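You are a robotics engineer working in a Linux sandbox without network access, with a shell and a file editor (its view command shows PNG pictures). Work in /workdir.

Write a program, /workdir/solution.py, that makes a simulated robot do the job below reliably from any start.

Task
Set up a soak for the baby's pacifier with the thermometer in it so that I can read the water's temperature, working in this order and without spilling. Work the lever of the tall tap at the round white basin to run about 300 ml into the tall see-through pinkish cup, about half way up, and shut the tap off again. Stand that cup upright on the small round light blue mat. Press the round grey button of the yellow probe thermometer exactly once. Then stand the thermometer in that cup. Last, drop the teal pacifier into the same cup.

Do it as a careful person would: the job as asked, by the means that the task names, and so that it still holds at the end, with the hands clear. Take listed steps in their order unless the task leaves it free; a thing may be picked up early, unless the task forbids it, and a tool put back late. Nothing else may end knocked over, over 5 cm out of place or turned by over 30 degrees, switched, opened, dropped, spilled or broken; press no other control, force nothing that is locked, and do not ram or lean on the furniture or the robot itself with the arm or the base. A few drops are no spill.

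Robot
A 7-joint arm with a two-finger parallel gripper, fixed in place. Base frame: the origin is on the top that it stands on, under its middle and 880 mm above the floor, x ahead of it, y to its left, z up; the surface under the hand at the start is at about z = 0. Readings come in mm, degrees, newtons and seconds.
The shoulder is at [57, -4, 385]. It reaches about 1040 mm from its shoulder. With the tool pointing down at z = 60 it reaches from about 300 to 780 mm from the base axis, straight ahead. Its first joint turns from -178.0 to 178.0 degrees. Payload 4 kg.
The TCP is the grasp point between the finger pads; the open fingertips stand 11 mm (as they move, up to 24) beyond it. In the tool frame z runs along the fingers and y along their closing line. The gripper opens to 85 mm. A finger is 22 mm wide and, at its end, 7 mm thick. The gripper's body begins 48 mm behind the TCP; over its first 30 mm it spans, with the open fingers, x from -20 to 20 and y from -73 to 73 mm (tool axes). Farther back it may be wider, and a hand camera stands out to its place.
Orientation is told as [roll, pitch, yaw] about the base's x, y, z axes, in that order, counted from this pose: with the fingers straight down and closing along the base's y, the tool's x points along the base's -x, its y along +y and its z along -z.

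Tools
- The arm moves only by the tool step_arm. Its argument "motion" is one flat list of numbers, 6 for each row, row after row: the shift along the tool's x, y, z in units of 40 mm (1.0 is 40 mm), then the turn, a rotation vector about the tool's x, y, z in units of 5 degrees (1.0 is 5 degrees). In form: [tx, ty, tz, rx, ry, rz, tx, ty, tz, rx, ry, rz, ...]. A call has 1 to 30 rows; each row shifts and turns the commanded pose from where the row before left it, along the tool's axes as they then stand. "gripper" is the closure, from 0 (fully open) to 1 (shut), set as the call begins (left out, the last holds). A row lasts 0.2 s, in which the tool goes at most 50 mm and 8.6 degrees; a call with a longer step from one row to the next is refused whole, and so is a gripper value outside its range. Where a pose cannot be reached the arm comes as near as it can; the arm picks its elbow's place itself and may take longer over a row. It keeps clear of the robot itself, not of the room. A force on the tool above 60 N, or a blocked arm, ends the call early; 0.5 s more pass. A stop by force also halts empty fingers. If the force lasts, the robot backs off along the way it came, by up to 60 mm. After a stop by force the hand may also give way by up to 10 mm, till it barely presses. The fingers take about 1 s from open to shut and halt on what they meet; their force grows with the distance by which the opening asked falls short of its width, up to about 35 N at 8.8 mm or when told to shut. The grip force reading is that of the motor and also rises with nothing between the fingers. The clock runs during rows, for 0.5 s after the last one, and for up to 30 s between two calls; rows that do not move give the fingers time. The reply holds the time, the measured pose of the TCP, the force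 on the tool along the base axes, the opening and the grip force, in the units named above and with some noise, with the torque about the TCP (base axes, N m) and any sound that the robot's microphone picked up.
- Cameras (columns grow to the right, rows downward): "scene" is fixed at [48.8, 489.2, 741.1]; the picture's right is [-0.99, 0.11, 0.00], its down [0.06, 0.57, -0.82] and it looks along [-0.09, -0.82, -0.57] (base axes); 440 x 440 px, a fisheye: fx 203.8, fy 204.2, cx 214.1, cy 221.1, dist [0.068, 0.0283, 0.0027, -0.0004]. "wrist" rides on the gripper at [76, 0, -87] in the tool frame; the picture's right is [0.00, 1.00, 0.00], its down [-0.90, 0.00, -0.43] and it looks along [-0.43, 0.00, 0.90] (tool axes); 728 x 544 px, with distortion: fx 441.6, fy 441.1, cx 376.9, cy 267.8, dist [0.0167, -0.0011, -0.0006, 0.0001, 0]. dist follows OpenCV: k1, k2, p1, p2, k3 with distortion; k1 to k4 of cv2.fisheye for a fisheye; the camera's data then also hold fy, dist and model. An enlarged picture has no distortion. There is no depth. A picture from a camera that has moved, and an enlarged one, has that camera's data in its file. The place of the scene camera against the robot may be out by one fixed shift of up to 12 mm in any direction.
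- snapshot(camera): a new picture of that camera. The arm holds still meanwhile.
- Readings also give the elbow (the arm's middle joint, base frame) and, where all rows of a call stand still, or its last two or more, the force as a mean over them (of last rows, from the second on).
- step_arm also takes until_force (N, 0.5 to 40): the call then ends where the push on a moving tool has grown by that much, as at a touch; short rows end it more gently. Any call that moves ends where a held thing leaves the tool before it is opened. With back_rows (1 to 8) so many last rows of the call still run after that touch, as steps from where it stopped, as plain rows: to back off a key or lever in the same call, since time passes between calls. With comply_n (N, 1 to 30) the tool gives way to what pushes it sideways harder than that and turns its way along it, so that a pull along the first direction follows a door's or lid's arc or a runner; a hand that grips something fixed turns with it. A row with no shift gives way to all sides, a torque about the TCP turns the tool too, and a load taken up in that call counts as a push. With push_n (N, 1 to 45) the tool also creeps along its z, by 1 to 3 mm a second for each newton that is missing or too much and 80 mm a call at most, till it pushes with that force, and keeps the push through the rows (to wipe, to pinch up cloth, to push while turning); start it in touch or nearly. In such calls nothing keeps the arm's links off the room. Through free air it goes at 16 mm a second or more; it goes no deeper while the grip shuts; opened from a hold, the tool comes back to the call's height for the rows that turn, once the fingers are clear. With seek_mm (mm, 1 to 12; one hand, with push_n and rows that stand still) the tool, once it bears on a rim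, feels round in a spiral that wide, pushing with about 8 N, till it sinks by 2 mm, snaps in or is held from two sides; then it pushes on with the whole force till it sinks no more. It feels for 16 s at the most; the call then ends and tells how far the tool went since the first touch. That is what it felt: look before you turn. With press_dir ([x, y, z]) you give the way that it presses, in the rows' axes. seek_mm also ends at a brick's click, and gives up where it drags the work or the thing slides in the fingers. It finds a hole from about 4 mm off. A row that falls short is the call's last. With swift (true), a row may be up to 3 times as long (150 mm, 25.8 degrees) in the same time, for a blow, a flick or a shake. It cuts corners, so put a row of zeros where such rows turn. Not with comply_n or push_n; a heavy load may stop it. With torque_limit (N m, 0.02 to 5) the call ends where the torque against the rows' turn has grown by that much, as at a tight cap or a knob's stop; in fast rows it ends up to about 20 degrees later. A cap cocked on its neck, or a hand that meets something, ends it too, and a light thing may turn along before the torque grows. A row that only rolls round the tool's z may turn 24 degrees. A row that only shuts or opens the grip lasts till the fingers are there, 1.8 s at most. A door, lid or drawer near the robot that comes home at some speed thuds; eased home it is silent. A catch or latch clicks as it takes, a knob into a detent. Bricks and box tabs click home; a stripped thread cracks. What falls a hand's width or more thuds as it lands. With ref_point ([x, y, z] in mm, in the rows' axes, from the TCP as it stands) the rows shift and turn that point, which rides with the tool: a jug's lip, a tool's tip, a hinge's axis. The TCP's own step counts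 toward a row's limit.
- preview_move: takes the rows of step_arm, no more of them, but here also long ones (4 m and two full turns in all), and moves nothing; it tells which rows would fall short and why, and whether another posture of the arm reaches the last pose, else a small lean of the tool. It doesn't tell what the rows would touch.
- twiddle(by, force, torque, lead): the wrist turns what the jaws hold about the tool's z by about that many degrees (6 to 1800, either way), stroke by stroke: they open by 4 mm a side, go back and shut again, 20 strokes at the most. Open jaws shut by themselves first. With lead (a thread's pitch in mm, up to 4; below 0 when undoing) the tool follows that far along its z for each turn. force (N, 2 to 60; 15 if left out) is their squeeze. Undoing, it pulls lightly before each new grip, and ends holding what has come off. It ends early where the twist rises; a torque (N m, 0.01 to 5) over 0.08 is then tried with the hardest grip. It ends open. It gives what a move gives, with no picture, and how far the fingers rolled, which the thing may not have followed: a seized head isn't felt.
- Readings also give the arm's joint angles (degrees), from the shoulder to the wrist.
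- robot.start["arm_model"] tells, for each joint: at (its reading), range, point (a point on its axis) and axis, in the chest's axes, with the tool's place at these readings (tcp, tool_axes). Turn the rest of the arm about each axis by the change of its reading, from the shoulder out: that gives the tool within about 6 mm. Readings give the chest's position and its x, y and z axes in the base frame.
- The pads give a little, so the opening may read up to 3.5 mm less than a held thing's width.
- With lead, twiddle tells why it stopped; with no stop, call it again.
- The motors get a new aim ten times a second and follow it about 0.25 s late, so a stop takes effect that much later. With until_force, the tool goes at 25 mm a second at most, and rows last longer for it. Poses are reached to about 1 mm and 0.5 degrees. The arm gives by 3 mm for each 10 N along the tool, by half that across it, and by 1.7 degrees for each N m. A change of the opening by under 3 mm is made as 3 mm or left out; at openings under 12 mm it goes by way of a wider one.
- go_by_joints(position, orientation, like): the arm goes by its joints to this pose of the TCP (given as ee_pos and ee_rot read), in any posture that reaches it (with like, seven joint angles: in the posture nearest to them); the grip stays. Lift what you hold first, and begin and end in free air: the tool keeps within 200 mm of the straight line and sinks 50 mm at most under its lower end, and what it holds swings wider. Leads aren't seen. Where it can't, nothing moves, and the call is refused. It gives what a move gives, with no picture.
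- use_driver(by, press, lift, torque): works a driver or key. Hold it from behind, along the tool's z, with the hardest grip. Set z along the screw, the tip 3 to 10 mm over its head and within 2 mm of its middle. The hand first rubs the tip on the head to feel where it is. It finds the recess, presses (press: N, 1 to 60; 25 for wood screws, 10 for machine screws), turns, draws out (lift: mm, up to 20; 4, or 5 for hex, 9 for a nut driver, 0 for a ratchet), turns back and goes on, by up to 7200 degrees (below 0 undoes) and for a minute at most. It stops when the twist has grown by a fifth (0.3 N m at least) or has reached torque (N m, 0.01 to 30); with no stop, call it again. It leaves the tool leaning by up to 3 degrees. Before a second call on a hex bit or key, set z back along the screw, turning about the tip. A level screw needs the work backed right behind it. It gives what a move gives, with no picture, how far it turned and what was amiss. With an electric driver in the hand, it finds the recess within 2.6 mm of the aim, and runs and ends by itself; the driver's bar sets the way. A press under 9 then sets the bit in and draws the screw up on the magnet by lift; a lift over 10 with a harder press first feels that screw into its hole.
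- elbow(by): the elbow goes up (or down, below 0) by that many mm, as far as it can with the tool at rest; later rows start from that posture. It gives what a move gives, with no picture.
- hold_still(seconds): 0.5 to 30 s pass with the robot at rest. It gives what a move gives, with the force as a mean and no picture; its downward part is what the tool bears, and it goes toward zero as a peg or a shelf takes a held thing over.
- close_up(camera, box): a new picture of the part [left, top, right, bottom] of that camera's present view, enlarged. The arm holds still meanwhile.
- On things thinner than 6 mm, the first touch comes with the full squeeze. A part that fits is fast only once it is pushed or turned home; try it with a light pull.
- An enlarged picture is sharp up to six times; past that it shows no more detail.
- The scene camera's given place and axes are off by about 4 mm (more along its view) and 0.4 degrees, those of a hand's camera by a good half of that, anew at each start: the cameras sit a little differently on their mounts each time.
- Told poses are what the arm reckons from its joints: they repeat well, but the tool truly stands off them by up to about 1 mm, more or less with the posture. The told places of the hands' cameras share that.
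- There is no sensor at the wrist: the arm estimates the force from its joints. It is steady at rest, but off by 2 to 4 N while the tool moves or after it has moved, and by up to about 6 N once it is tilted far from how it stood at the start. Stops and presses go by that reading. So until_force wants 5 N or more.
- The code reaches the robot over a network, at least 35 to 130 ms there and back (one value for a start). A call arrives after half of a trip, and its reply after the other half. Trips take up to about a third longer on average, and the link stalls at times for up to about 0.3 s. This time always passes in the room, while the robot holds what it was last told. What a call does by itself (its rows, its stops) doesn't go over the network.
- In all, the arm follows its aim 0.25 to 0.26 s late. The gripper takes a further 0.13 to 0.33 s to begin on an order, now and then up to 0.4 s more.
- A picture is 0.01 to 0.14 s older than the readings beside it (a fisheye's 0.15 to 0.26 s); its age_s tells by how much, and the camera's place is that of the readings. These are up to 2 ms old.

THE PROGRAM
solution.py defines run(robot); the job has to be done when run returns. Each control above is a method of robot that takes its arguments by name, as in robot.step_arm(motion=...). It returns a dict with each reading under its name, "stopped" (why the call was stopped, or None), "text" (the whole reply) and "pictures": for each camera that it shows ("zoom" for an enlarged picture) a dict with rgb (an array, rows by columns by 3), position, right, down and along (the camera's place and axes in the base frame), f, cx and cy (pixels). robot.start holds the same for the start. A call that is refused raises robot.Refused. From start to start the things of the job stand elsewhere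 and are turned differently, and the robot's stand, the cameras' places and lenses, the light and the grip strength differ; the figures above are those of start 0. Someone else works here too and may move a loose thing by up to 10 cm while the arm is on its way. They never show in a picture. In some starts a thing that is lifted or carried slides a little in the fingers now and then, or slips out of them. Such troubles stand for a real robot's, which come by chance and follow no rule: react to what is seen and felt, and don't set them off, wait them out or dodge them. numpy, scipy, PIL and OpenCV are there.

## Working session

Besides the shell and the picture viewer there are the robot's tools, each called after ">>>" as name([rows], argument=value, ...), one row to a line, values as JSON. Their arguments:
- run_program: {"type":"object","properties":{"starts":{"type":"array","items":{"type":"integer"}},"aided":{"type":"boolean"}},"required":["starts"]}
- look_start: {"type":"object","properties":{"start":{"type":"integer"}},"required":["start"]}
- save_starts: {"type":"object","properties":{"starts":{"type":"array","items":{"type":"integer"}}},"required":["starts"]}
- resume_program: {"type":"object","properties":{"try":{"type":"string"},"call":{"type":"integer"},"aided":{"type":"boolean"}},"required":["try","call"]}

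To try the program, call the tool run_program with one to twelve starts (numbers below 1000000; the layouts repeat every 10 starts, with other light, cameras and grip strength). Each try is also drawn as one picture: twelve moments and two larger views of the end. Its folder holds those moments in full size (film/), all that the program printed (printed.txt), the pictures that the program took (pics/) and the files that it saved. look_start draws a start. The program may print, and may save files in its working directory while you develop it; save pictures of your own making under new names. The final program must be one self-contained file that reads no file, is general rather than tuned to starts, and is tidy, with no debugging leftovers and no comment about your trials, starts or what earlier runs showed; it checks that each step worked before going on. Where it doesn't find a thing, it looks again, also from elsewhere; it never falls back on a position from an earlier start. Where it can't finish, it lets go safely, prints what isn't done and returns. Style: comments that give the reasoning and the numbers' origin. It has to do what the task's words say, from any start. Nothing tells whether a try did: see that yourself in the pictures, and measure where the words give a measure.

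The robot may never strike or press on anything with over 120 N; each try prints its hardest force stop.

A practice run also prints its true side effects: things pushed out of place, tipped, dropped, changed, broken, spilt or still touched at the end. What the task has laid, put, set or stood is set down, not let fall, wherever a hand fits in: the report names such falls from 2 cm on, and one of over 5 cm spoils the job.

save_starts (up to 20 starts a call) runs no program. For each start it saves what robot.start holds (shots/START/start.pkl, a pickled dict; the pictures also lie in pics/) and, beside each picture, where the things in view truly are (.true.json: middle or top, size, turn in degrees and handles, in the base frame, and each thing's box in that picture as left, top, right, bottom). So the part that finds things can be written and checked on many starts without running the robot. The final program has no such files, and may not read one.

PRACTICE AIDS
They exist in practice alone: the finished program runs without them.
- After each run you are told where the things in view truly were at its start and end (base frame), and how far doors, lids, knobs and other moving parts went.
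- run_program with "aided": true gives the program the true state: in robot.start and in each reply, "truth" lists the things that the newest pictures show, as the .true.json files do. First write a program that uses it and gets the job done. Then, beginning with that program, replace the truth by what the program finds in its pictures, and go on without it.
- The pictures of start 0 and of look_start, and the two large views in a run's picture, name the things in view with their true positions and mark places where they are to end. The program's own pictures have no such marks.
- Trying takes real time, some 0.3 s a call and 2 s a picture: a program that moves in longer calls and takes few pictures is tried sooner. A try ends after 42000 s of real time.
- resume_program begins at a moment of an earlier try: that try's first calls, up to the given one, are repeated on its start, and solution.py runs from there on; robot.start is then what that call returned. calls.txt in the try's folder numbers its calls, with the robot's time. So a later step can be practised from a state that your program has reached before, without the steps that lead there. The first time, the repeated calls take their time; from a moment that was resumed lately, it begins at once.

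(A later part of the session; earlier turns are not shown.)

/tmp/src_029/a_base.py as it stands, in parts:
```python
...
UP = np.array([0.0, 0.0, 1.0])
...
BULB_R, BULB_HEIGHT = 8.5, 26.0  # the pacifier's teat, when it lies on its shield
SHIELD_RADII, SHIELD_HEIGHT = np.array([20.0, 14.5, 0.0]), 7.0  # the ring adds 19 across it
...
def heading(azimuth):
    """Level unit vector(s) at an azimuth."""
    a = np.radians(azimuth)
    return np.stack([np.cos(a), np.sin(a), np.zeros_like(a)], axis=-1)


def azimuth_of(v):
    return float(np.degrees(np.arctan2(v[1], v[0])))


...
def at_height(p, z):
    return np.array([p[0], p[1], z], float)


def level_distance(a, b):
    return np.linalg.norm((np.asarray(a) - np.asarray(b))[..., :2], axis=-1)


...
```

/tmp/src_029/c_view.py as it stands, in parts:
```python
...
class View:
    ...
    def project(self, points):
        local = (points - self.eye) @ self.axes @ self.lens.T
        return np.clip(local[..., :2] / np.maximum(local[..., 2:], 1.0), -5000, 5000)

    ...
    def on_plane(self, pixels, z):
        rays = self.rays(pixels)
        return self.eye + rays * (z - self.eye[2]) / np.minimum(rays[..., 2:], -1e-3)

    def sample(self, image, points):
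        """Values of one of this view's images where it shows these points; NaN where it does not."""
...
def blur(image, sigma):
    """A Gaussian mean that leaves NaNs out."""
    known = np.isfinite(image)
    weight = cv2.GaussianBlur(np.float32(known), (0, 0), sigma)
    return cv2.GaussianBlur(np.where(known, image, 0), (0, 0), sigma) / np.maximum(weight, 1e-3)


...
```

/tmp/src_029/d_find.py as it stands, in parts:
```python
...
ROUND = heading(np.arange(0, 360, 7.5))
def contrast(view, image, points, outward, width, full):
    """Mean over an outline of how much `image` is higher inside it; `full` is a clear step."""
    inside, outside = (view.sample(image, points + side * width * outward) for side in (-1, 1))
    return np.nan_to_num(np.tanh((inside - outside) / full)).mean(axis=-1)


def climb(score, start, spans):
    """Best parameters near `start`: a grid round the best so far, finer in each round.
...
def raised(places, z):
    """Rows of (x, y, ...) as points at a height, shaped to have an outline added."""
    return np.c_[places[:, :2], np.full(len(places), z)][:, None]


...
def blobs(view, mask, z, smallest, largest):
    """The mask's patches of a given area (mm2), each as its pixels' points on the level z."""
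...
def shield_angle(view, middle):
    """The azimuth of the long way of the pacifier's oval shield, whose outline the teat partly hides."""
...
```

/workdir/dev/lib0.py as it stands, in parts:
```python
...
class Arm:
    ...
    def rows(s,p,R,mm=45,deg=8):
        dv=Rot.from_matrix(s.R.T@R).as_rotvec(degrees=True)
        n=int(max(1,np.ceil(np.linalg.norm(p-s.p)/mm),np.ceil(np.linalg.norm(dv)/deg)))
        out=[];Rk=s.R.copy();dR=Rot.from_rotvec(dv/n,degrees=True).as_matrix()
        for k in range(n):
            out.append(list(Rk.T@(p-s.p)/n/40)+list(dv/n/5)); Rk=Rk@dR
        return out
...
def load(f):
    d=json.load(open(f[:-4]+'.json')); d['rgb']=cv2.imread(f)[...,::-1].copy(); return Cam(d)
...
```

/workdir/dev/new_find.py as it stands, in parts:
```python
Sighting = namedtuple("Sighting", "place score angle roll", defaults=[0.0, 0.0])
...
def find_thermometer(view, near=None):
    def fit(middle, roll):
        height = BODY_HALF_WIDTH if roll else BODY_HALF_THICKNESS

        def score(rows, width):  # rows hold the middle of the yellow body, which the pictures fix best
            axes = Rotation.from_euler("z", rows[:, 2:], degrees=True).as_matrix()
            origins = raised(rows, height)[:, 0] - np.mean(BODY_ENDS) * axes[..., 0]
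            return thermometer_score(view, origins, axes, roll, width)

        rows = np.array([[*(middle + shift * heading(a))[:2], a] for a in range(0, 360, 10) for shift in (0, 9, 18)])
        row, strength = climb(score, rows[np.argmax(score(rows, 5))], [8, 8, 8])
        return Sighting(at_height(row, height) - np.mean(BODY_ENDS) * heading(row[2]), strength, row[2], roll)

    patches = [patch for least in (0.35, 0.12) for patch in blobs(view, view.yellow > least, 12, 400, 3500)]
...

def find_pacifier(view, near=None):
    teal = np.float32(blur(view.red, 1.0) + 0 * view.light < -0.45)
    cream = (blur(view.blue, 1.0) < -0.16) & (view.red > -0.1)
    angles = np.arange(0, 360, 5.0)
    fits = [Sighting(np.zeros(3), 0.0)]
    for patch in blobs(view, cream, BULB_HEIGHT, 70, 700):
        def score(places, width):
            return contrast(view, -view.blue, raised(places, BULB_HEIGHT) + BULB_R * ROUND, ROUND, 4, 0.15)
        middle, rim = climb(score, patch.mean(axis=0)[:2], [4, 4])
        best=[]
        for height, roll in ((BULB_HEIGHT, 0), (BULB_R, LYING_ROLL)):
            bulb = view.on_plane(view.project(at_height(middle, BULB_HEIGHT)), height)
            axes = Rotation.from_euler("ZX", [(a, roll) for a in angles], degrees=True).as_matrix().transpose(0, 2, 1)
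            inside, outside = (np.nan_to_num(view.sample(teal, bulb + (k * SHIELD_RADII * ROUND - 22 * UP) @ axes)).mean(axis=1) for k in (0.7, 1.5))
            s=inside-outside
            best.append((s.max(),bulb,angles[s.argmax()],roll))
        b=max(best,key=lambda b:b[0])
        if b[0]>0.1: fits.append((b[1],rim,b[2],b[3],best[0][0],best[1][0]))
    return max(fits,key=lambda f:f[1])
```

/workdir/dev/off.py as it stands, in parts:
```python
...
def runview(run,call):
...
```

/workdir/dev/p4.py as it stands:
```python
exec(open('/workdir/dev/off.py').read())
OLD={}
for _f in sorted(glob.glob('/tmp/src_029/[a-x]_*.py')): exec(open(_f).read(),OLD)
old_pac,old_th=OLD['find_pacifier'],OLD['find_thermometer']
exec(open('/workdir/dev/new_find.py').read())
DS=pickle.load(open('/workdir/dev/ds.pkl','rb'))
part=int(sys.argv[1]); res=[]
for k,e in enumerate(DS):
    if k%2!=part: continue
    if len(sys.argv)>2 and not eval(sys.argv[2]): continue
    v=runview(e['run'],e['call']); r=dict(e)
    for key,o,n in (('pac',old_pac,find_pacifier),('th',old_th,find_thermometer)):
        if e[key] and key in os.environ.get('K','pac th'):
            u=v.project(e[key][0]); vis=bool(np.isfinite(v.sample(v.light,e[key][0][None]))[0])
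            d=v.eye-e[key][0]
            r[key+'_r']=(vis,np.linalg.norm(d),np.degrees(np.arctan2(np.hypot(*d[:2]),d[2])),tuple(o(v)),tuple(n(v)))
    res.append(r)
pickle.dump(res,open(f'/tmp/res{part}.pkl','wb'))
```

```bash
cd /workdir; cat > dev/p5.py <<'E'
import pickle,numpy as np
np.set_printoptions(precision=1,suppress=True,linewidth=160)
R=pickle.load(open('/tmp/res0.pkl','rb'))+pickle.load(open('/tmp/res1.pkl','rb')); R.sort(key=lambda r:(r['run'],r['call']))
ld=lambda a,b: np.linalg.norm((np.array(a)-b)[:2])
def fmt(t): return ' '.join(str(np.round(x,2)) for x in t)
import sys
key=sys.argv[1]; thr={'pac':0.5,'th':0.53}[key]
n=dict(); 
for r in R:
    if key+'_r' not in r: continue
    vis,d,sl,o,w=r[key+'_r']; P,a,ly=r[key]
    eo,en=ld(o[0],P),ld(w[0],P)
    co='none' if o[1]<thr else 'ok' if eo<15 else 'far'
    cn='none' if w[1]<thr else ('ok' if bool(w[3])==bool(ly) else 'pose') if en<15 else 'far'
    n[(ly,co,cn)]=n.get((ly,co,cn),0)+1
    if (ly and vis) or co!=cn or (cn=='far' and key=='pac'): print(r['run'][:3],r['run'][-3:],r['call'],'ly',ly,vis,'d%.0f s%.0f'%(d,sl),co,'%.2f %.0f'%(o[1],eo),'|',cn,'e%.1f'%en,fmt(w), '%.0f'%a)
print(n)
E
python dev/p5.py th | cut -c1-150 | tail -70
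```

```text
029 130 165 ly 1 True d297 s28 none 0.40 2 | ok e0.3 [283.  -90.7  14. ] 0.77 254.31 -90 -106
029 130 167 ly 1 True d381 s17 none 0.40 7 | none e88.6 [308.  -6.  14.] 0.53 72.71 90 -106
029 130 169 ly 1 True d370 s11 none 0.38 5 | far e91.6 [309.   -3.1  14. ] 0.55 74.02 -90 -106
029 130 175 ly 1 True d492 s21 none 0.38 5 | ok e0.5 [283.4 -91.3  14. ] 0.64 252.74 -90 -106
029 130 180 ly 1 True d475 s23 none 0.43 0 | ok e0.2 [283.  -91.2  14. ] 0.69 253.72 -90 -106
029 130 187 ly 1 True d504 s24 none 0.28 323 | none e99.5 [328.1  -2.4  14. ] 0.32 59.81 -90 -106
029 130 189 ly 1 True d526 s29 none 0.40 6 | ok e1.2 [283.4 -89.9  14. ] 0.66 252.68 -90 -106
029 130 195 ly 1 True d473 s13 none 0.39 4 | none e92.0 [310.6  -3.3  14. ] 0.52 75.66 90 -106
029 130 199 ly 1 True d457 s17 none 0.37 7 | ok e0.8 [283.7 -90.7  14. ] 0.67 253.27 -90 -106
029 130 205 ly 1 True d475 s14 none 0.31 92 | none e90.1 [311.   -5.4  14. ] 0.49 73.31 -90 -106
029 130 215 ly 1 True d296 s28 none 0.39 4 | ok e0.9 [282.1 -91.3  14. ] 0.77 253.81 -90 -106
029 130 217 ly 1 True d382 s17 none 0.41 7 | none e88.5 [307.8  -6.   14. ] 0.52 72.91 -90 -106
029 130 219 ly 1 True d371 s11 none 0.39 5 | far e91.2 [308.6  -3.4  14. ] 0.55 75.28 90 -106
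029 130 225 ly 1 True d492 s21 none 0.39 5 | ok e1.2 [284.1 -91.5  14. ] 0.67 253.27 -90 -106
029 130 230 ly 1 True d475 s23 none 0.41 7 | ok e0.7 [282.6 -91.5  14. ] 0.68 253.99 -90 -106
029 130 237 ly 1 True d504 s24 none 0.20 272 | none e97.2 [319.   -0.7  14. ] 0.32 65.89 -90 -106
029 130 239 ly 1 True d526 s29 none 0.41 6 | ok e1.6 [284.1 -89.9  14. ] 0.64 253.09 -90 -106
{(0, 'none', 'none'): 436, (0, 'ok', 'ok'): 318, (0, 'far', 'far'): 68, (1, 'none', 'none'): 28, (1, 'none', 'ok'): 9, (1, 'none', 'far'): 2}
```

```bash
cd /workdir; python dev/p5.py pac > /tmp/o; wc -l /tmp/o; tail -1 /tmp/o; grep "ly 0" /tmp/o | cut -c1-150 | head -70
```

```text
341 /tmp/o
{(0, 'ok', 'ok'): 356, (0, 'none', 'ok'): 19, (0, 'none', 'none'): 430, (0, 'ok', 'pose'): 27, (0, 'none', 'far'): 135, (0, 'far', 'far'): 51, (0, 'ok', 'far'): 28, (0, 'none', 'pose'): 6, (0, 'far', 'none'): 1, (1, 'none', 'far'): 14, (1, 'none', 'ok'): 46, (1, 'none', 'none'): 26, (1, 'ok', 'ok'): 4, (1, 'far', 'far'): 1, (1, 'ok', 'none'): 1}
024 130 7 ly 0 False d510 s13 none 0.00 723 | ok e6.5 [ 686.4 -246.6   26. ] 0.51 10.0 0 0.27 0.06 -2
024 130 124 ly 0 True d462 s33 ok 0.82 1 | pose e12.2 [ 686.9 -254.     8.5] 0.85 35.0 105.0 0.77 0.84 -2
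024 130 146 ly 0 False d418 s69 none 0.00 723 | far e432.0 [295.2 -48.1  26. ] 0.95 105.0 0 0.27 0.26 -2
024 130 149 ly 0 False d434 s55 none 0.00 723 | far e426.7 [293.9 -63.    8.5] 0.85 315.0 105.0 0.06 0.38 -2
024 130 151 ly 0 False d493 s45 none 0.00 723 | far e434.9 [288.8 -54.8   8.5] 0.76 305.0 105.0 0.17 0.4 -2
024 130 153 ly 0 False d465 s42 none 0.00 723 | far e426.3 [294.5 -62.7   8.5] 0.9 315.0 105.0 0.07 0.4 -2
024 130 155 ly 0 False d510 s47 none 0.00 723 | far e436.2 [287.8 -53.9   8.5] 0.86 305.0 105.0 0.24 0.5 -2
024 130 157 ly 0 False d523 s49 none 0.00 723 | far e435.0 [288.6 -54.9   8.5] 0.79 315.0 105.0 0.01 0.32 -2
024 130 159 ly 0 False d481 s44 none 0.00 723 | far e425.5 [295.2 -63.3   8.5] 0.91 320.0 105.0 -0.03 0.29 -2
024 130 162 ly 0 False d408 s73 none 0.00 723 | far e430.2 [298.8 -45.3  26. ] 0.99 120.0 0 0.34 0.19 -2
024 130 170 ly 0 True d463 s33 ok 0.81 2 | pose e11.8 [ 686.4 -253.9    8.5] 0.86 35.0 105.0 0.77 0.84 -2
024 130 172 ly 0 True d470 s38 ok 0.72 2 | pose e14.9 [ 685.7 -257.7    8.5] 0.86 20.0 105.0 0.81 0.82 -2
024 130 176 ly 0 False d436 s55 none 0.00 723 | far e499.1 [241.3  -6.7   8.5] 0.8 330.0 105.0 0.02 0.31 -2
024 130 178 ly 0 False d497 s50 none 0.00 723 | far e501.4 [242.8   1.1   8.5] 0.83 290.0 105.0 0.29 0.47 -2
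024 130 180 ly 0 False d470 s47 none 0.00 723 | far e501.9 [242.5   1.4   8.5] 0.83 285.0 105.0 0.17 0.26 -2
024 130 182 ly 0 False d519 s52 none 0.00 723 | far e502.3 [242.1   1.4   8.5] 0.89 285.0 105.0 0.27 0.43 -2
024 130 184 ly 0 False d524 s52 none 0.00 723 | far e501.6 [242.7   1.    8.5] 0.83 285.0 105.0 0.29 0.57 -2
024 130 186 ly 0 False d477 s47 none 0.00 723 | far e498.5 [242.7  -5.3   8.5] 0.77 300.0 105.0 0.15 0.2 -2
024 130 189 ly 0 False d432 s74 far 0.98 494 | far e492.8 [256.4   7.4  26. ] 0.99 125.0 0 0.37 0.22 -2
024 130 193 ly 0 False d421 s81 far 1.00 488 | far e510.1 [232.5   0.4   8.5] 1.0 280.0 105.0 -0.06 0.12 -2
024 130 196 ly 0 True d464 s33 ok 0.81 1 | pose e12.2 [ 686.9 -254.1    8.5] 0.84 35.0 105.0 0.77 0.83 -2
024 130 197 ly 0 True d464 s33 ok 0.81 2 | pose e11.8 [ 685.9 -254.2    8.5] 0.86 30.0 105.0 0.77 0.84 -2
024 130 200 ly 0 False d455 s28 none 0.00 723 | far e1246.4 [1178.9  898.7    8.5] 0.66 35.0 105.0 0.0 0.32 -2
024 130 202 ly 0 False d460 s28 none 0.00 723 | far e1244.6 [1177.7  897.3    8.5] 0.62 35.0 105.0 0.0 0.25 -2
024 130 204 ly 0 False d341 s39 none 0.00 723 | far e244.8 [669.2   0.8   8.5] 0.87 205.0 105.0 -0.08 0.24 -2
024 130 212 ly 0 True d472 s38 ok 0.74 2 | far e208.7 [664.5 -35.6   8.5] 0.93 190.0 105.0 0.13 0.16 -2
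024 130 216 ly 0 True d472 s38 ok 0.73 2 | far e208.5 [664.5 -35.8   8.5] 0.94 190.0 105.0 0.11 0.18 -2
024 131 10 ly 0 True d570 s27 ok 0.59 3 | pose e11.2 [552.7 -47.5   8.5] 0.7 200.0 105.0 0.32 0.39 89
024 131 14 ly 0 True d552 s23 ok 0.54 3 | pose e7.4 [551.3 -51.    8.5] 0.55 175.0 105.0 0.45 0.56 89
024 131 119 ly 0 False d227 s48 none 0.00 551 | far e135.9 [443.4  29.9   8.5] 0.81 20.0 105.0 0.18 0.35 89
024 131 125 ly 0 False d303 s66 none 0.00 551 | far e150.9 [436.7  45.   26. ] 0.99 20.0 0 0.29 0.21 89
024 131 129 ly 0 False d283 s75 none 0.00 551 | far e129.7 [444.7  21.7   8.5] 1.0 5.0 105.0 -0.02 0.1 89
024 131 140 ly 0 False d297 s25 none 0.00 551 | far e101.8 [ 586.5 -151.4    8.5] 0.85 5.0 105.0 -0.07 0.29 89
024 131 148 ly 0 True d381 s9 ok 0.92 1 | far e115.6 [ 566.6 -171.4   26. ] 0.94 10.0 0 0.11 0.08 89
024 131 150 ly 0 True d408 s23 ok 0.88 2 | far e86.0 [ 582.  -136.2    8.5] 0.89 15.0 105.0 -0.0 0.24 89
024 131 152 ly 0 True d380 s9 ok 0.92 1 | far e107.9 [ 569.1 -163.1    8.5] 0.93 175.0 105.0 0.05 0.18 89
024 133 13 ly 0 True d551 s24 none 0.46 305 | pose e13.4 [778.8  62.8   8.5] 0.87 355.0 105.0 0.25 0.34 86
024 133 15 ly 0 True d561 s26 ok 0.89 6 | pose e13.9 [780.8  65.3   8.5] 0.89 130.0 105.0 0.26 0.43 86
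024 133 129 ly 0 False d448 s71 none 0.00 771 | far e517.3 [273.9 224.2   8.5] 0.88 295.0 105.0 0.26 0.29 86
024 133 132 ly 0 False d545 s63 none 0.00 771 | far e513.9 [278.  225.5   8.5] 0.85 295.0 105.0 0.27 0.57 86
024 133 134 ly 0 False d595 s54 none 0.00 771 | far e511.4 [279.3 221.5   8.5] 0.83 295.0 105.0 0.23 0.35 86
024 133 136 ly 0 False d560 s52 none 0.00 771 | far e512.0 [279.4 223.5   8.5] 0.83 300.0 105.0 0.27 0.35 86
024 133 138 ly 0 False d612 s56 none 0.00 771 | far e514.6 [277.6 226.7   8.5] 0.88 290.0 105.0 0.25 0.46 86
024 133 140 ly 0 False d628 s57 none 0.00 771 | far e514.2 [278.1 226.7   8.5] 0.81 290.0 105.0 0.1 0.31 86
024 133 142 ly 0 False d578 s53 none 0.00 771 | far e512.0 [279.7 224.6   8.5] 0.83 300.0 105.0 0.21 0.33 86
024 133 145 ly 0 False d426 s74 none 0.00 771 | far e473.7 [317.  215.5  26. ] 0.78 65.0 0 0.27 0.23 86
024 133 148 ly 0 False d498 s60 none 0.00 771 | far e436.4 [341.  160.6   8.5] 0.96 310.0 105.0 0.24 0.45 86
024 133 150 ly 0 False d506 s47 none 0.00 771 | far e435.4 [342.  160.5   8.5] 0.87 315.0 105.0 0.22 0.57 86
024 133 152 ly 0 False d476 s44 none 0.00 771 | far e434.8 [342.6 160.6   8.5] 0.84 310.0 105.0 0.25 0.41 86
024 133 154 ly 0 False d519 s48 none 0.00 771 | far e436.1 [341.4 160.9   8.5] 0.94 310.0 105.0 0.21 0.45 86
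024 133 156 ly 0 False d538 s50 none 0.00 771 | far e435.3 [342.2 160.9   8.5] 0.89 315.0 105.0 0.17 0.4 86
024 133 158 ly 0 False d497 s46 none 0.00 771 | far e435.0 [342.4 160.5   8.5] 0.82 315.0 105.0 0.11 0.32 86
024 133 161 ly 0 False d400 s73 none 0.00 771 | far e430.3 [350.3 174.2  26. ] 0.99 120.0 0 0.32 0.19 86
024 133 165 ly 0 False d387 s80 none 0.00 771 | far e442.6 [333.8 156.5   8.5] 1.0 310.0 105.0 -0.02 0.15 86
024 133 176 ly 0 False d479 s56 none 0.00 771 | far e401.6 [550.5 408.4   8.5] 0.89 270.0 105.0 -0.06 0.23 86
024 133 183 ly 0 False d588 s51 none 0.00 771 | far e363.7 [568.2 374.7  26. ] 0.92 35.0 0 0.1 0.06 86
024 133 185 ly 0 False d503 s43 none 0.00 771 | far e401.0 [548.4 406.2   8.5] 0.91 340.0 105.0 -0.02 0.12 86
024 133 187 ly 0 False d588 s51 none 0.00 771 | far e364.6 [570.4 377.1   8.5] 0.91 340.0 105.0 0.08 0.18 86
024 133 189 ly 0 False d503 s42 none 0.00 771 | far e399.9 [549.  405.3   8.5] 0.91 40.0 105.0 -0.02 0.17 86
024 134 22 ly 0 True d656 s40 ok 0.62 9 | pose e1.1 [ 760.5 -429.3    8.5] 0.68 55.0 105.0 0.41 0.47 122
024 134 26 ly 0 True d678 s42 ok 0.60 8 | pose e1.0 [ 761.  -430.2    8.5] 0.68 25.0 105.0 0.55 0.65 122
024 134 43 ly 0 False d602 s62 none 0.00 874 | far e634.2 [1191.2   37.1   26. ] 0.58 135.0 0 0.59 0.21 122
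024 134 55 ly 0 True d384 s38 none 0.00 874 | ok e1.5 [ 760.6 -428.3   26. ] 0.85 20.0 0 0.34 0.33 122
024 134 71 ly 0 True d378 s37 none 0.00 874 | ok e1.2 [ 762.1 -430.5   26. ] 0.86 10.0 0 0.26 0.25 122
024 134 86 ly 0 True d380 s37 none 0.00 874 | ok e0.7 [ 761.8 -430.1   26. ] 0.85 10.0 0 0.24 0.21 122
024 134 90 ly 0 True d379 s37 none 0.00 874 | ok e1.0 [ 761.4 -428.5   26. ] 0.85 15.0 0 0.27 0.26 122
024 134 140 ly 0 False d678 s77 none 0.00 874 | far e539.6 [387.2 -40.8   8.5] 0.65 20.0 105.0 0.2 0.36 122
024 134 143 ly 0 False d569 s62 none 0.00 874 | far e539.1 [384.4 -44.2   8.5] 0.73 5.0 105.0 -0.02 0.26 122
024 134 147 ly 0 False d678 s80 none 0.00 874 | far e556.4 [375.4 -28.9  26. ] 1.0 0.0 0 0.28 0.18 122
024 134 151 ly 0 False d668 s84 none 0.00 874 | far e537.1 [378.2 -53.3   8.5] 1.0 15.0 105.0 -0.02 0.11 122
```

```bash
cd /workdir; cat > dev/p6.py <<'E'
exec(open('/workdir/dev/off.py').read())
LYING_ROLL=105.
DS=pickle.load(open('/workdir/dev/ds.pkl','rb'))
part=int(sys.argv[1]); res=[]
for k,e in enumerate(DS):
    if k%2!=part or not e['pac']: continue
    view=runview(e['run'],e['call'])
    teal = np.float32(blur(view.red, 1.0) + 0 * view.light < -0.45)
    cream = (blur(view.blue, 1.0) < -0.16) & (view.red > -0.1)
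    angles = np.arange(0, 360, 5.0)
    for patch in blobs(view, cream, BULB_HEIGHT, 70, 700):
        def score(places, width):
            return contrast(view, -view.blue, raised(places, BULB_HEIGHT) + BULB_R * ROUND, ROUND, 4, 0.15)
        middle, rim = climb(score, patch.mean(axis=0)[:2], [4, 4])
        if rim<0.3: continue
        c=dict(run=e['run'],call=e['call'],ly=e['pac'][2],rim=rim,ext=np.ptp(patch,axis=0).max(),shift=level_distance(middle,patch.mean(0)[:2]))
        core=at_height(middle,BULB_HEIGHT)+4*ROUND[::4]
        c['col']=[np.nanmean(view.sample(i,core)) for i in (view.blue,view.red,view.light)]
        for height, roll in ((BULB_HEIGHT, 0), (BULB_R, LYING_ROLL)):
            bulb = view.on_plane(view.project(at_height(middle, BULB_HEIGHT)), height)
            axes = Rotation.from_euler("ZX", [(a, roll) for a in angles], degrees=True).as_matrix().transpose(0, 2, 1)
            inside, outside = (np.nan_to_num(view.sample(teal, bulb + (k * SHIELD_RADII * ROUND - (22 if roll else 20) * UP) @ axes)).mean(axis=1) for k in (0.7, 1.5))
            i=np.argmax(inside-outside); pts=bulb + (0.7 * SHIELD_RADII * ROUND - 22 * UP) @ axes[i]
            m=view.sample(teal,pts)>0.5
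            c[roll]=(bulb,inside[i],outside[i],angles[i],[np.nanmean(view.sample(im,pts)[m]) if m.any() else 0 for im in (view.red,view.blue,view.light)])
        d=view.eye-bulb; c['d']=np.linalg.norm(d); c['s']=np.degrees(np.arctan2(np.hypot(*d[:2]),d[2]))
        c['true']=level_distance(c[LYING_ROLL*e['pac'][2]][0],e['pac'][0])<15; c['a']=e['pac'][1]
        res.append(c)
pickle.dump(res,open(f'/tmp/c{part}.pkl','wb'))
E
export OMP_NUM_THREADS=1; time (python dev/p6.py 0 2>/dev/null & python dev/p6.py 1 2>/dev/null; wait)
cat > dev/p7.py <<'E'
import pickle,numpy as np
np.set_printoptions(precision=2,suppress=True,linewidth=160)
C=pickle.load(open('/tmp/c0.pkl','rb'))+pickle.load(open('/tmp/c1.pkl','rb'))
def pc(x): return np.nanpercentile(x,[0,2,10,50,90,98,100])
for name,S in (('stand',[c for c in C if c['true'] and not c['ly']]),('lying',[c for c in C if c['true'] and c['ly']]),('false',[c for c in C if not c['true'] and max(c[0][1]-c[0][2],c[105][1]-c[105][2])>0.1])):
    print(name,len(S))
    for k,f in dict(rim=lambda c:c['rim'],ext=lambda c:c['ext'],blue=lambda c:c['col'][0],red=lambda c:c['col'][1],light=lambda c:c['col'][2],st=lambda c:c[0][1]-c[0][2],ly=lambda c:c[105][1]-c[105][2],diff=lambda c:c[0][1]-c[0][2]-c[105][1]+c[105][2],
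        tr=lambda c:c[105][4][0],tb=lambda c:c[105][4][1],tl=lambda c:c[105][4][2]).items(): print('  ',k,pc([f(c) for c in S]))
E
python dev/p7.py
```

```text
stand 448
   rim [0.5  0.55 0.79 0.91 0.95 0.96 0.97]
   ext [11.72 12.78 14.7  18.47 27.25 35.15 52.78]
   blue [-0.34 -0.33 -0.31 -0.27 -0.22 -0.21 -0.18]
   red [0.   0.06 0.07 0.09 0.11 0.13 0.14]
   light [-1.1  -0.7  -0.59 -0.24 -0.06 -0.    0.03]
   st [0.   0.17 0.46 0.74 0.8  0.91 0.96]
   ly [0.   0.01 0.07 0.29 0.7  0.83 0.84]
   diff [-0.17 -0.08 -0.02  0.35  0.7   0.85  0.93]
   tr [-1.07 -1.02 -0.95 -0.86 -0.74 -0.58  0.  ]
   tb [-0.06 -0.04 -0.02 -0.    0.03  0.04  0.04]
   tl [-1.93 -1.75 -1.6  -1.08 -0.87 -0.64  0.  ]
lying 63
   rim [0.58 0.62 0.77 0.84 0.96 0.96 0.96]
   ext [15.36 15.86 16.16 22.31 25.79 28.6  30.65]
   blue [-0.32 -0.32 -0.31 -0.28 -0.27 -0.25 -0.25]
   red [0.06 0.07 0.1  0.11 0.12 0.13 0.13]
   light [-1.22 -1.13 -1.01 -0.43 -0.33 -0.25 -0.22]
   st [-0.07 -0.05 -0.03  0.    0.08  0.16  0.2 ]
   ly [0.   0.   0.06 0.29 0.84 0.91 0.93]
   diff [-0.91 -0.9  -0.81 -0.29 -0.06  0.    0.  ]
   tr [-0.81 -0.8  -0.79 -0.66 -0.53  0.    0.  ]
   tb [-0.07 -0.04  0.    0.03  0.04  0.05  0.05]
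   tl [-1.71 -1.55 -1.34 -0.98 -0.43  0.    0.  ]
false 301
   rim [0.31 0.39 0.61 0.87 0.99 1.   1.  ]
   ext [ 9.75 14.98 18.25 31.29 38.14 48.94 90.9 ]
   blue [-0.93 -0.91 -0.87 -0.72 -0.2  -0.16 -0.14]
   red [-0.18 -0.01  0.09  0.17  0.23  0.25  0.28]
   light [-1.82 -1.71 -1.01 -0.43 -0.24 -0.14 -0.07]
   st [-0.28 -0.15 -0.04  0.12  0.72  0.78  0.97]
   ly [0.   0.   0.11 0.22 0.48 0.8  0.84]
   diff [-0.67 -0.52 -0.32 -0.12  0.19  0.65  0.9 ]
   tr [-1.12 -1.   -0.88 -0.64 -0.54  0.    0.  ]
   tb [-0.64 -0.57 -0.    0.14  0.23  0.3   1.  ]
   tl [-2.04 -1.83 -1.58 -1.09 -0.59  0.    0.  ]
real	1m36.597s
user	3m4.452s
sys	0m2.140s
```

```bash
cd /workdir; cat >> dev/p7.py <<'E'
import collections
G=collections.defaultdict(list)
for c in C:
    if not c['true'] and c['col'][0]>-0.42 and max(c[0][1]-c[0][2],c[105][1]-c[105][2])>0.05 and c['rim']>0.45: G[c['run']].append(c)
for r,S in G.items():
    for c in S[:5]: print(r[:3],r[-3:],len(S),c['call'],c[0][0].round(),'rim %.2f'%c['rim'],np.array(c['col']),'ext %.0f st %.2f ly %.2f d%.0f s%.0f'%(c['ext'],c[0][1]-c[0][2],c[105][1]-c[105][2],c['d'],c['s']))
print('standing, lying wins or low')
for c in C:
    if c['true'] and not c['ly'] and c[0][1]-c[0][2]<0.3: print(c['run'],c['call'],'st %.2f %.2f ly %.2f d%.0f s%.0f'%(c[0][1],c[0][2],c[105][1]-c[105][2],c['d'],c['s']))
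print('lying')
print([(round(c['s']),round(float(c[105][1]-c[105][2]),2),round(c[105][3]+90-c['a'])) for c in C if c['true'] and c['ly']])
E
python dev/p7.py | tail -n +37
```

```text
024 130 3 202 [1153.  858.   26.] rim 0.62 [-0.21  0.18 -0.84] ext 47 st 0.00 ly 0.25 d1204 s69
024 130 3 200 [1154.  859.   26.] rim 0.66 [-0.22  0.16 -0.82] ext 51 st 0.00 ly 0.32 d1201 s70
024 130 3 204 [1156.   -5.   26.] rim 0.58 [-0.2   0.24 -1.21] ext 24 st -0.28 ly 0.39 d678 s65
024 133 3 11 [468.  90.  26.] rim 0.69 [-0.2   0.05 -1.75] ext 18 st 0.23 ly 0.01 d545 s18
024 133 3 9 [461.  87.  26.] rim 0.61 [-0.18 -0.01 -1.82] ext 15 st 0.31 ly 0.10 d536 s14
024 133 3 13 [464.  89.  26.] rim 0.54 [-0.16  0.06 -1.63] ext 13 st 0.29 ly 0.12 d542 s16
024 134 3 43 [1191.   37.   26.] rim 0.58 [-0.24  0.19 -0.45] ext 18 st 0.64 ly 0.21 d522 s55
024 134 3 163 [1254.   -9.   26.] rim 0.66 [-0.19  0.17 -0.43] ext 33 st 0.56 ly 0.12 d881 s71
024 134 3 163 [ 753. -415.   26.] rim 0.71 [-0.29  0.11 -0.44] ext 55 st 0.82 ly 0.00 d664 s65
024 135 2 17 [498. 121.  26.] rim 0.62 [-0.17  0.09 -1.62] ext 14 st 0.26 ly 0.07 d537 s12
024 135 2 178 [498. 164.  26.] rim 0.75 [-0.2   0.19 -1.73] ext 11 st 0.00 ly 0.05 d254 s49
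024 136 3 16 [ 330. -261.   26.] rim 0.66 [-0.18  0.06 -1.73] ext 20 st 0.29 ly 0.21 d529 s9
024 136 3 10 [ 331. -260.   26.] rim 0.60 [-0.15  0.03 -1.67] ext 20 st 0.29 ly 0.21 d538 s14
024 136 3 18 [ 343. -265.   26.] rim 0.62 [-0.16  0.07 -1.77] ext 16 st 0.22 ly 0.02 d539 s15
024 137 1 7 [824. 849.  26.] rim 0.58 [-0.17  0.13 -0.61] ext 30 st -0.09 ly 0.42 d838 s52
024 138 2 18 [ 342. -265.   26.] rim 0.65 [-0.17  0.11 -1.64] ext 21 st 0.24 ly 0.04 d539 s15
024 138 2 12 [ 338. -262.   26.] rim 0.56 [-0.15  0.06 -1.57] ext 23 st 0.31 ly 0.12 d548 s18
024 139 2 138 [1219.   80.   26.] rim 0.62 [-0.14  0.13 -1.32] ext 12 st 0.30 ly 0.00 d820 s59
024 139 2 140 [1220.   84.   26.] rim 0.64 [-0.16  0.13 -1.34] ext 17 st 0.11 ly 0.00 d820 s58
028 132 2 9 [ 1455. -1290.    26.] rim 0.57 [-0.42  0.19 -1.06] ext 25 st 0.00 ly 0.15 d1512 s65
028 132 2 8 [ 1455. -1292.    26.] rim 0.58 [-0.25  0.13 -1.01] ext 22 st 0.00 ly 0.13 d1513 s65
028 136 11 18 [ 338. -265.   26.] rim 0.66 [-0.17  0.08 -1.71] ext 20 st 0.24 ly 0.10 d541 s15
028 136 11 165 [ 932. 1060.   26.] rim 0.66 [-0.32 -0.18 -0.69] ext 42 st -0.18 ly 0.37 d1379 s72
028 136 11 165 [ 933. 1064.   26.] rim 0.68 [-0.31 -0.17 -0.7 ] ext 28 st -0.21 ly 0.29 d1383 s72
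028 136 11 165 [1034.  825.   26.] rim 0.59 [-0.21  0.16 -0.87] ext 54 st 0.00 ly 0.23 d1219 s70
028 136 11 12 [ 336. -262.   26.] rim 0.61 [-0.16  0.05 -1.74] ext 16 st 0.32 ly 0.13 d548 s18
028 137 37 7 [768. 248.  26.] rim 0.91 [-0.26  0.09 -0.14] ext 21 st 0.70 ly 0.45 d664 s17
028 137 37 11 [767. 246.  26.] rim 0.92 [-0.26  0.1  -0.23] ext 19 st 0.71 ly 0.53 d557 s19
028 137 37 15 [767. 247.  26.] rim 0.92 [-0.26  0.09 -0.2 ] ext 21 st 0.73 ly 0.52 d553 s18
028 137 37 19 [767. 246.  26.] rim 0.92 [-0.27  0.1  -0.25] ext 20 st 0.70 ly 0.59 d565 s22
028 137 37 23 [767. 248.  26.] rim 0.85 [-0.28  0.1  -0.23] ext 25 st 0.76 ly 0.82 d616 s32
028 148 2 12 [ 339. -261.   26.] rim 0.57 [-0.15  0.03 -1.66] ext 23 st 0.30 ly 0.14 d548 s18
028 148 2 18 [ 346. -264.   26.] rim 0.66 [-0.18  0.12 -1.61] ext 21 st 0.23 ly 0.03 d539 s15
028 149 4 23 [ 704. -428.   26.] rim 0.53 [-0.24 -0.01 -1.04] ext 10 st 0.37 ly 0.34 d670 s38
028 149 4 27 [ 701. -429.   26.] rim 0.64 [-0.25 -0.01 -1.1 ] ext 15 st 0.40 ly 0.33 d684 s40
028 149 4 143 [1257.   89.   26.] rim 0.67 [-0.19  0.2  -0.93] ext 44 st 0.15 ly 0.00 d823 s69
028 149 4 21 [ 702. -427.   26.] rim 0.63 [-0.24 -0.   -0.97] ext 15 st 0.36 ly 0.31 d675 s39
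029 135 4 9 [491. 122.  26.] rim 0.54 [-0.14 -0.03 -1.61] ext 16 st 0.30 ly 0.15 d542 s14
029 135 4 148 [ 45. 117.  26.] rim 0.85 [-0.25  0.19 -1.07] ext 66 st 0.00 ly 0.31 d444 s76
029 135 4 11 [502. 126.  26.] rim 0.69 [-0.19  0.08 -1.7 ] ext 17 st 0.22 ly 0.04 d550 s17
029 135 4 214 [505. 128.  26.] rim 0.71 [-0.2   0.12 -1.67] ext 18 st 0.19 ly 0.00 d501 s20
029 131 2 198 [ 556. -166.   26.] rim 0.60 [-0.41  0.05 -0.41] ext 34 st 0.02 ly 0.13 d407 s15
029 131 2 202 [ 557. -166.   26.] rim 0.57 [-0.41  0.06 -0.42] ext 34 st 0.03 ly 0.17 d407 s15
029 134 1 43 [1189.   39.   26.] rim 0.53 [-0.23  0.16 -0.49] ext 15 st 0.56 ly 0.26 d519 s54
standing, lying wins or low
024_start133 15 st 0.26 0.00 ly 0.43 d583 s27
024_start134 71 st 0.26 0.00 ly 0.25 d401 s37
024_start139 72 st 0.18 0.00 ly 0.17 d401 s38
024_start139 134 st 0.20 0.00 ly 0.22 d527 s44
028_start132 22 st 0.25 0.00 ly 0.29 d606 s30
028_start136 169 st 0.11 0.00 ly 0.06 d336 s33
028_start149 73 st 0.22 0.00 ly 0.22 d405 s37
028_start149 135 st 0.02 0.00 ly 0.02 d535 s44
029_start134 87 st 0.28 0.00 ly 0.24 d401 s37
029_start134 91 st 0.24 0.00 ly 0.27 d404 s38
024_start130 7 st 0.27 0.00 ly 0.06 d529 s13
024_start133 9 st 0.29 0.00 ly 0.16 d562 s22
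024_start133 13 st 0.25 0.00 ly 0.34 d572 s24
024_start134 86 st 0.24 0.00 ly 0.21 d402 s37
024_start134 90 st 0.29 0.00 ly 0.26 d400 s37
024_start139 57 st 0.16 0.00 ly 0.12 d401 s38
024_start139 87 st 0.16 0.00 ly 0.13 d401 s38
024_start139 91 st 0.17 0.00 ly 0.15 d401 s38
024_start139 109 st 0.21 0.00 ly 0.24 d526 s44
024_start139 135 st 0.19 0.00 ly 0.23 d527 s44
028_start143 2 st 0.00 0.00 ly 0.00 d787 s39
028_start143 9 st 0.23 0.00 ly 0.14 d562 s22
028_start148 130 st 0.16 0.00 ly 0.11 d438 s29
028_start148 136 st 0.18 0.00 ly 0.08 d437 s29
028_start149 58 st 0.25 0.00 ly 0.24 d403 s37
028_start149 88 st 0.28 0.00 ly 0.25 d403 s37
028_start149 92 st 0.26 0.00 ly 0.25 d404 s37
028_start149 110 st 0.11 0.00 ly 0.09 d533 s44
028_start149 136 st 0.05 0.00 ly 0.04 d535 s44
028_start149 141 st 0.07 0.00 ly 0.05 d514 s34
029_start134 72 st 0.22 0.00 ly 0.21 d403 s37
lying
[(22, 0.16, 327), (22, 0.13, 327), (29, 0.0, -28), (27, 0.12, 327), (14, 0.09, 317), (10, 0.89, 7), (20, 0.3, 12), (18, 0.29, -3), (16, 0.05, 312), (15, 0.24, 317), (10, 0.91, 7), (1, 0.87, 7), (16, 0.14, 307), (16, 0.23, 7), (23, 0.27, 12), (23, 0.29, 7), (15, 0.23, 312), (10, 0.9, 7), (15, 0.28, 2), (10, 0.82, 7), (20, 0.17, -3), (19, 0.29, -3), (6, 0.87, 4), (11, 0.65, 4), (2, 0.76, 4), (26, 0.5, -1), (18, 0.47, 4), (1, 0.43, 4), (11, 0.56, 4), (10, 0.42, -3), (10, 0.38, -3), (13, 0.45, 7), (10, 0.85, 2), (30, 0.03, 322), (18, 0.25, 7), (24, 0.19, -13), (24, 0.18, -13), (33, 0.4, 17), (10, 0.75, 7), (26, 0.19, 327), (34, 0.0, -28), (34, 0.14, -28), (32, 0.39, 22), (10, 0.78, 7), (34, 0.0, -28), (21, 0.34, 27), (18, 0.27, 7), (24, 0.16, -8), (24, 0.2, -8), (10, 0.78, 17), (33, 0.42, 17), (10, 0.8, 7), (26, 0.28, 327), (6, 0.8, 4), (18, 0.77, -1), (2, 0.83, 4), (23, 0.81, -6), (11, 0.93, -1), (11, 0.15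, 307), (19, 0.0, -28), (19, 0.0, -28), (12, 0.15, 302), (8, 0.1, 312)]
```

```bash
cd /workdir; python - <<'E'
s=open('dev/new_find.py').read()
s=s[:s.index('def find_pacifier')]
s=s.replace('''        rows = np.array([[*(middle + shift * heading(a))[:2], a] for a in range(0, 360, 10) for shift in (0, 9, 18)])
        row, strength = climb(score, rows[np.argmax(score(rows, 5))], [8, 8, 8])
''','''        rows = np.array([[*(middle + shift * heading(a))[:2], a] for a in range(0, 360, 10) for shift in (0, 9, 18)])
        row, strength = climb(score, rows[np.argmax(score(rows, 5))], [8, 8, 8])
        row, strength = max((row, strength), climb(score, row + [0, 0, 180], [4, 4, 4]), key=lambda fit: fit[1])
''')
s+='''
SHIELD_BEHIND=22.0
def find_pacifier(view, near=None):
    teal = blur(view.red, 1.0) + 0 * view.light < -0.45
    cream = (blur(view.blue, 1.0) < -0.16) & (view.red > -0.1)
    shields = [patch.mean(axis=0) for patch in blobs(view, teal, SHIELD_RADII[1], 20, 1400)
               if np.ptp(patch, axis=0).max() < 55]

    def score(places, width):
        return contrast(view, -view.blue, raised(places, BULB_HEIGHT) + BULB_R * ROUND, ROUND, 4, 0.15)

    fits = [Sighting(np.zeros(3), 0.0)]
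    for patch in blobs(view, cream, BULB_HEIGHT, 70, 700):
        place, rim = climb(score, patch.mean(axis=0)[:2], [4, 4])
        standing = at_height(place, BULB_HEIGHT)
        lying = view.on_plane(view.project(standing), BULB_R)
        beside = [shield for shield in shields if level_distance(shield, lying) < SHIELD_BEHIND + 10]
        core = standing + BULB_R / 2 * ROUND
        if not (beside and view.sample(view.blue, core).mean() > -0.4 and view.sample(view.light, core).mean() > -1.4):
            continue
        under=np.nan_to_num(view.sample(np.float32(teal), at_height(place, SHIELD_HEIGHT) + 11 * ROUND)).mean()
        if under > 0.3:
            fits.append(Sighting(standing, rim, shield_angle(view, standing))+(under,))
        else:
            fits.append(Sighting(lying, rim, azimuth_of(np.mean(beside, axis=0) - lying) - 90, 90)+(under,))
    return max(fits, key=lambda fit: fit[1])
'''
open('dev/new_find.py','w').write(s)
E
export OMP_NUM_THREADS=1; time (K=pac python dev/p4.py 0 & K=pac python dev/p4.py 1; wait); python dev/p5.py pac > /tmp/o; tail -1 /tmp/o; grep "ly 0" /tmp/o | grep -v "028 137.*far.*far" | grep -v "none 0.00.*| ok" | cut -c1-130 | head -60
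```

```text
{(0, 'ok', 'ok'): 392, (0, 'none', 'none'): 566, (0, 'ok', 'none'): 14, (0, 'far', 'none'): 17, (0, 'ok', 'pose'): 3, (0, 'none', 'pose'): 11, (0, 'none', 'ok'): 3, (0, 'none', 'far'): 10, (0, 'far', 'far'): 35, (0, 'ok', 'far'): 2, (1, 'none', 'ok'): 53, (1, 'none', 'none'): 33, (1, 'ok', 'ok'): 5, (1, 'far', 'none'): 1}
024 130 56 ly 0 False d299 s5 ok 0.54 4 | none e722.8 [0. 0. 0.] 0.0 0.0 0.0 -2
024 130 73 ly 0 False d299 s5 ok 0.54 5 | none e722.8 [0. 0. 0.] 0.0 0.0 0.0 -2
024 130 189 ly 0 False d432 s74 far 0.98 494 | none e722.8 [0. 0. 0.] 0.0 0.0 0.0 -2
024 130 193 ly 0 False d421 s81 far 1.00 488 | none e722.8 [0. 0. 0.] 0.0 0.0 0.0 -2
024 131 10 ly 0 True d570 s27 ok 0.59 3 | pose e11.2 [552.7 -47.5   8.5] 0.7 -182.29 90 0.28 89
024 131 14 ly 0 True d552 s23 ok 0.54 3 | none e550.5 [0. 0. 0.] 0.0 0.0 0.0 89
024 133 9 ly 0 True d543 s22 ok 0.94 1 | pose e6.9 [774.   67.3   8.5] 0.95 -237.42 90 0.2 86
024 133 13 ly 0 True d551 s24 none 0.46 305 | pose e13.4 [778.8  62.8   8.5] 0.87 22.65 90 0.05 86
024 133 15 ly 0 True d561 s26 ok 0.89 6 | pose e13.9 [780.8  65.3   8.5] 0.89 -249.12 90 0.18 86
024 134 71 ly 0 True d378 s37 none 0.00 874 | pose e14.5 [ 767.6 -442.6    8.5] 0.86 50.53 90 0.22 122
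024 134 86 ly 0 True d380 s37 none 0.00 874 | pose e14.0 [ 767.3 -442.2    8.5] 0.85 51.64 90 0.19 122
024 134 90 ly 0 True d379 s37 none 0.00 874 | pose e12.3 [ 766.9 -440.4    8.5] 0.85 24.74 90 0.23 122
024 134 161 ly 0 True d708 s55 ok 0.70 12 | none e874.3 [0. 0. 0.] 0.0 0.0 0.0 122
024 135 17 ly 0 False d555 s24 far 0.61 172 | none e542.5 [0. 0. 0.] 0.0 0.0 0.0 107
024 136 113 ly 0 True d456 s51 ok 0.78 6 | none e623.2 [0. 0. 0.] 0.0 0.0 0.0 177
024 136 138 ly 0 False d387 s72 far 0.99 255 | none e623.2 [0. 0. 0.] 0.0 0.0 0.0 177
024 136 142 ly 0 False d373 s80 far 1.00 260 | none e623.2 [0. 0. 0.] 0.0 0.0 0.0 177
024 137 2 ly 0 True d839 s45 ok 0.72 9 | none e807.2 [0. 0. 0.] 0.0 0.0 0.0 20
024 139 57 ly 0 True d376 s37 none 0.00 835 | far e18.3 [ 712.  -461.2    8.5] 0.85 -26.34 90 0.1 -18
024 139 72 ly 0 True d376 s37 none 0.00 835 | far e17.3 [ 710.3 -460.6    8.5] 0.81 -27.73 90 0.12 -18
024 139 87 ly 0 True d376 s37 none 0.00 835 | far e19.2 [ 711.5 -462.3    8.5] 0.81 -23.79 90 0.13 -18
024 139 89 ly 0 True d411 s45 ok 0.65 4 | none e834.5 [0. 0. 0.] 0.0 0.0 0.0 -18
024 139 91 ly 0 True d377 s37 none 0.00 835 | far e17.8 [ 711.  -461.1    8.5] 0.81 -26.18 90 0.12 -18
024 139 109 ly 0 True d497 s43 none 0.00 835 | far e22.8 [ 721.2 -461.4    8.5] 0.88 10.31 90 0.16 -18
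024 139 134 ly 0 True d498 s43 none 0.00 835 | far e23.9 [ 721.4 -462.6    8.5] 0.88 10.29 90 0.15 -18
024 139 135 ly 0 True d498 s43 none 0.00 835 | far e23.2 [ 721.1 -462.     8.5] 0.89 10.03 90 0.16 -18
024 139 142 ly 0 True d388 s46 ok 0.63 3 | none e834.5 [0. 0. 0.] 0.0 0.0 0.0 -18
024 139 153 ly 0 True d490 s41 ok 0.67 3 | none e834.5 [0. 0. 0.] 0.0 0.0 0.0 -18
028 136 112 ly 0 True d459 s52 ok 0.77 6 | none e622.5 [0. 0. 0.] 0.0 0.0 0.0 -9
028 136 131 ly 0 False d444 s75 far 1.00 302 | none e622.5 [0. 0. 0.] 0.0 0.0 0.0 -9
028 136 135 ly 0 False d431 s81 far 1.00 309 | none e622.5 [0. 0. 0.] 0.0 0.0 0.0 -9
028 136 145 ly 0 True d459 s52 ok 0.78 6 | none e622.5 [0. 0. 0.] 0.0 0.0 0.0 -9
028 136 154 ly 0 False d427 s74 far 0.99 298 | none e622.5 [0. 0. 0.] 0.0 0.0 0.0 -9
028 136 158 ly 0 False d412 s81 far 1.00 303 | none e622.5 [0. 0. 0.] 0.0 0.0 0.0 -9
028 137 2 ly 0 False d688 s27 far 0.70 799 | none e0.0 [0. 0. 0.] 0.0 0.0 0.0 0
028 143 9 ly 0 True d544 s23 none 0.00 771 | pose e4.3 [771.7  68.6   8.5] 0.95 -234.04 90 0.14 78
028 143 126 ly 0 False d425 s75 far 0.98 504 | none e770.5 [0. 0. 0.] 0.0 0.0 0.0 78
028 143 130 ly 0 False d414 s81 far 1.00 496 | none e770.5 [0. 0. 0.] 0.0 0.0 0.0 78
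028 143 138 ly 0 False d586 s51 far 0.60 506 | none e770.5 [0. 0. 0.] 0.0 0.0 0.0 78
028 143 140 ly 0 False d500 s42 far 0.58 501 | none e770.5 [0. 0. 0.] 0.0 0.0 0.0 78
028 143 145 ly 0 False d391 s73 far 0.89 495 | none e770.5 [0. 0. 0.] 0.0 0.0 0.0 78
028 143 149 ly 0 False d377 s80 far 1.00 484 | none e770.5 [0. 0. 0.] 0.0 0.0 0.0 78
028 148 136 ly 0 True d416 s29 none 0.00 586 | pose e12.9 [ 555.1 -211.8    8.5] 0.54 -45.51 90 0.12 -40
028 149 21 ly 0 False d664 s40 ok 0.59 14 | far e18.4 [ 702.  -427.2   26. ] 0.63 -16.38 0.0 0.43 -24
028 149 23 ly 0 False d658 s40 far 0.50 17 | far e17.5 [ 703.6 -427.7   26. ] 0.53 -20.76 0.0 0.44 -24
028 149 27 ly 0 False d672 s41 ok 0.59 13 | far e17.5 [ 700.9 -428.5   26. ] 0.64 162.38 0.0 0.46 -24
028 149 58 ly 0 True d381 s37 none 0.00 835 | pose e13.8 [ 709.9 -458.4    8.5] 0.85 7.47 90 0.19 -24
028 149 73 ly 0 True d382 s37 none 0.00 835 | far e15.2 [ 711.  -459.6    8.5] 0.84 -24.15 90 0.17 -24
028 149 88 ly 0 True d381 s37 none 0.00 835 | pose e12.5 [ 710.  -457.     8.5] 0.85 8.06 90 0.23 -24
028 149 92 ly 0 True d382 s37 none 0.00 835 | pose e13.2 [ 709.9 -457.8    8.5] 0.86 8.47 90 0.21 -24
028 149 110 ly 0 True d505 s43 none 0.00 835 | far e22.3 [ 721.9 -461.4    8.5] 0.77 10.52 90 0.12 -24
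028 149 143 ly 0 True d395 s46 ok 0.69 5 | none e835.3 [0. 0. 0.] 0.0 0.0 0.0 -24
029 131 14 ly 0 True d553 s23 ok 0.51 4 | none e551.6 [0. 0. 0.] 0.0 0.0 0.0 82
029 134 72 ly 0 True d381 s37 none 0.00 874 | pose e14.4 [ 767.5 -442.8    8.5] 0.84 51.43 90 0.17 -55
029 134 87 ly 0 True d380 s37 none 0.00 874 | pose e11.8 [ 766.7 -440.3    8.5] 0.85 54.13 90 0.23 -55
029 134 91 ly 0 True d380 s37 none 0.00 874 | far e15.4 [ 768.1 -443.6    8.5] 0.85 50.04 90 0.23 -55
029 135 9 ly 0 False d544 s21 ok 0.53 5 | none e542.6 [0. 0. 0.] 0.0 0.0 0.0 113
029 135 11 ly 0 False d557 s24 far 0.68 170 | none e542.6 [0. 0. 0.] 0.0 0.0 0.0 113
real	3m13.161s
user	5m35.911s
sys	0m3.184s
```

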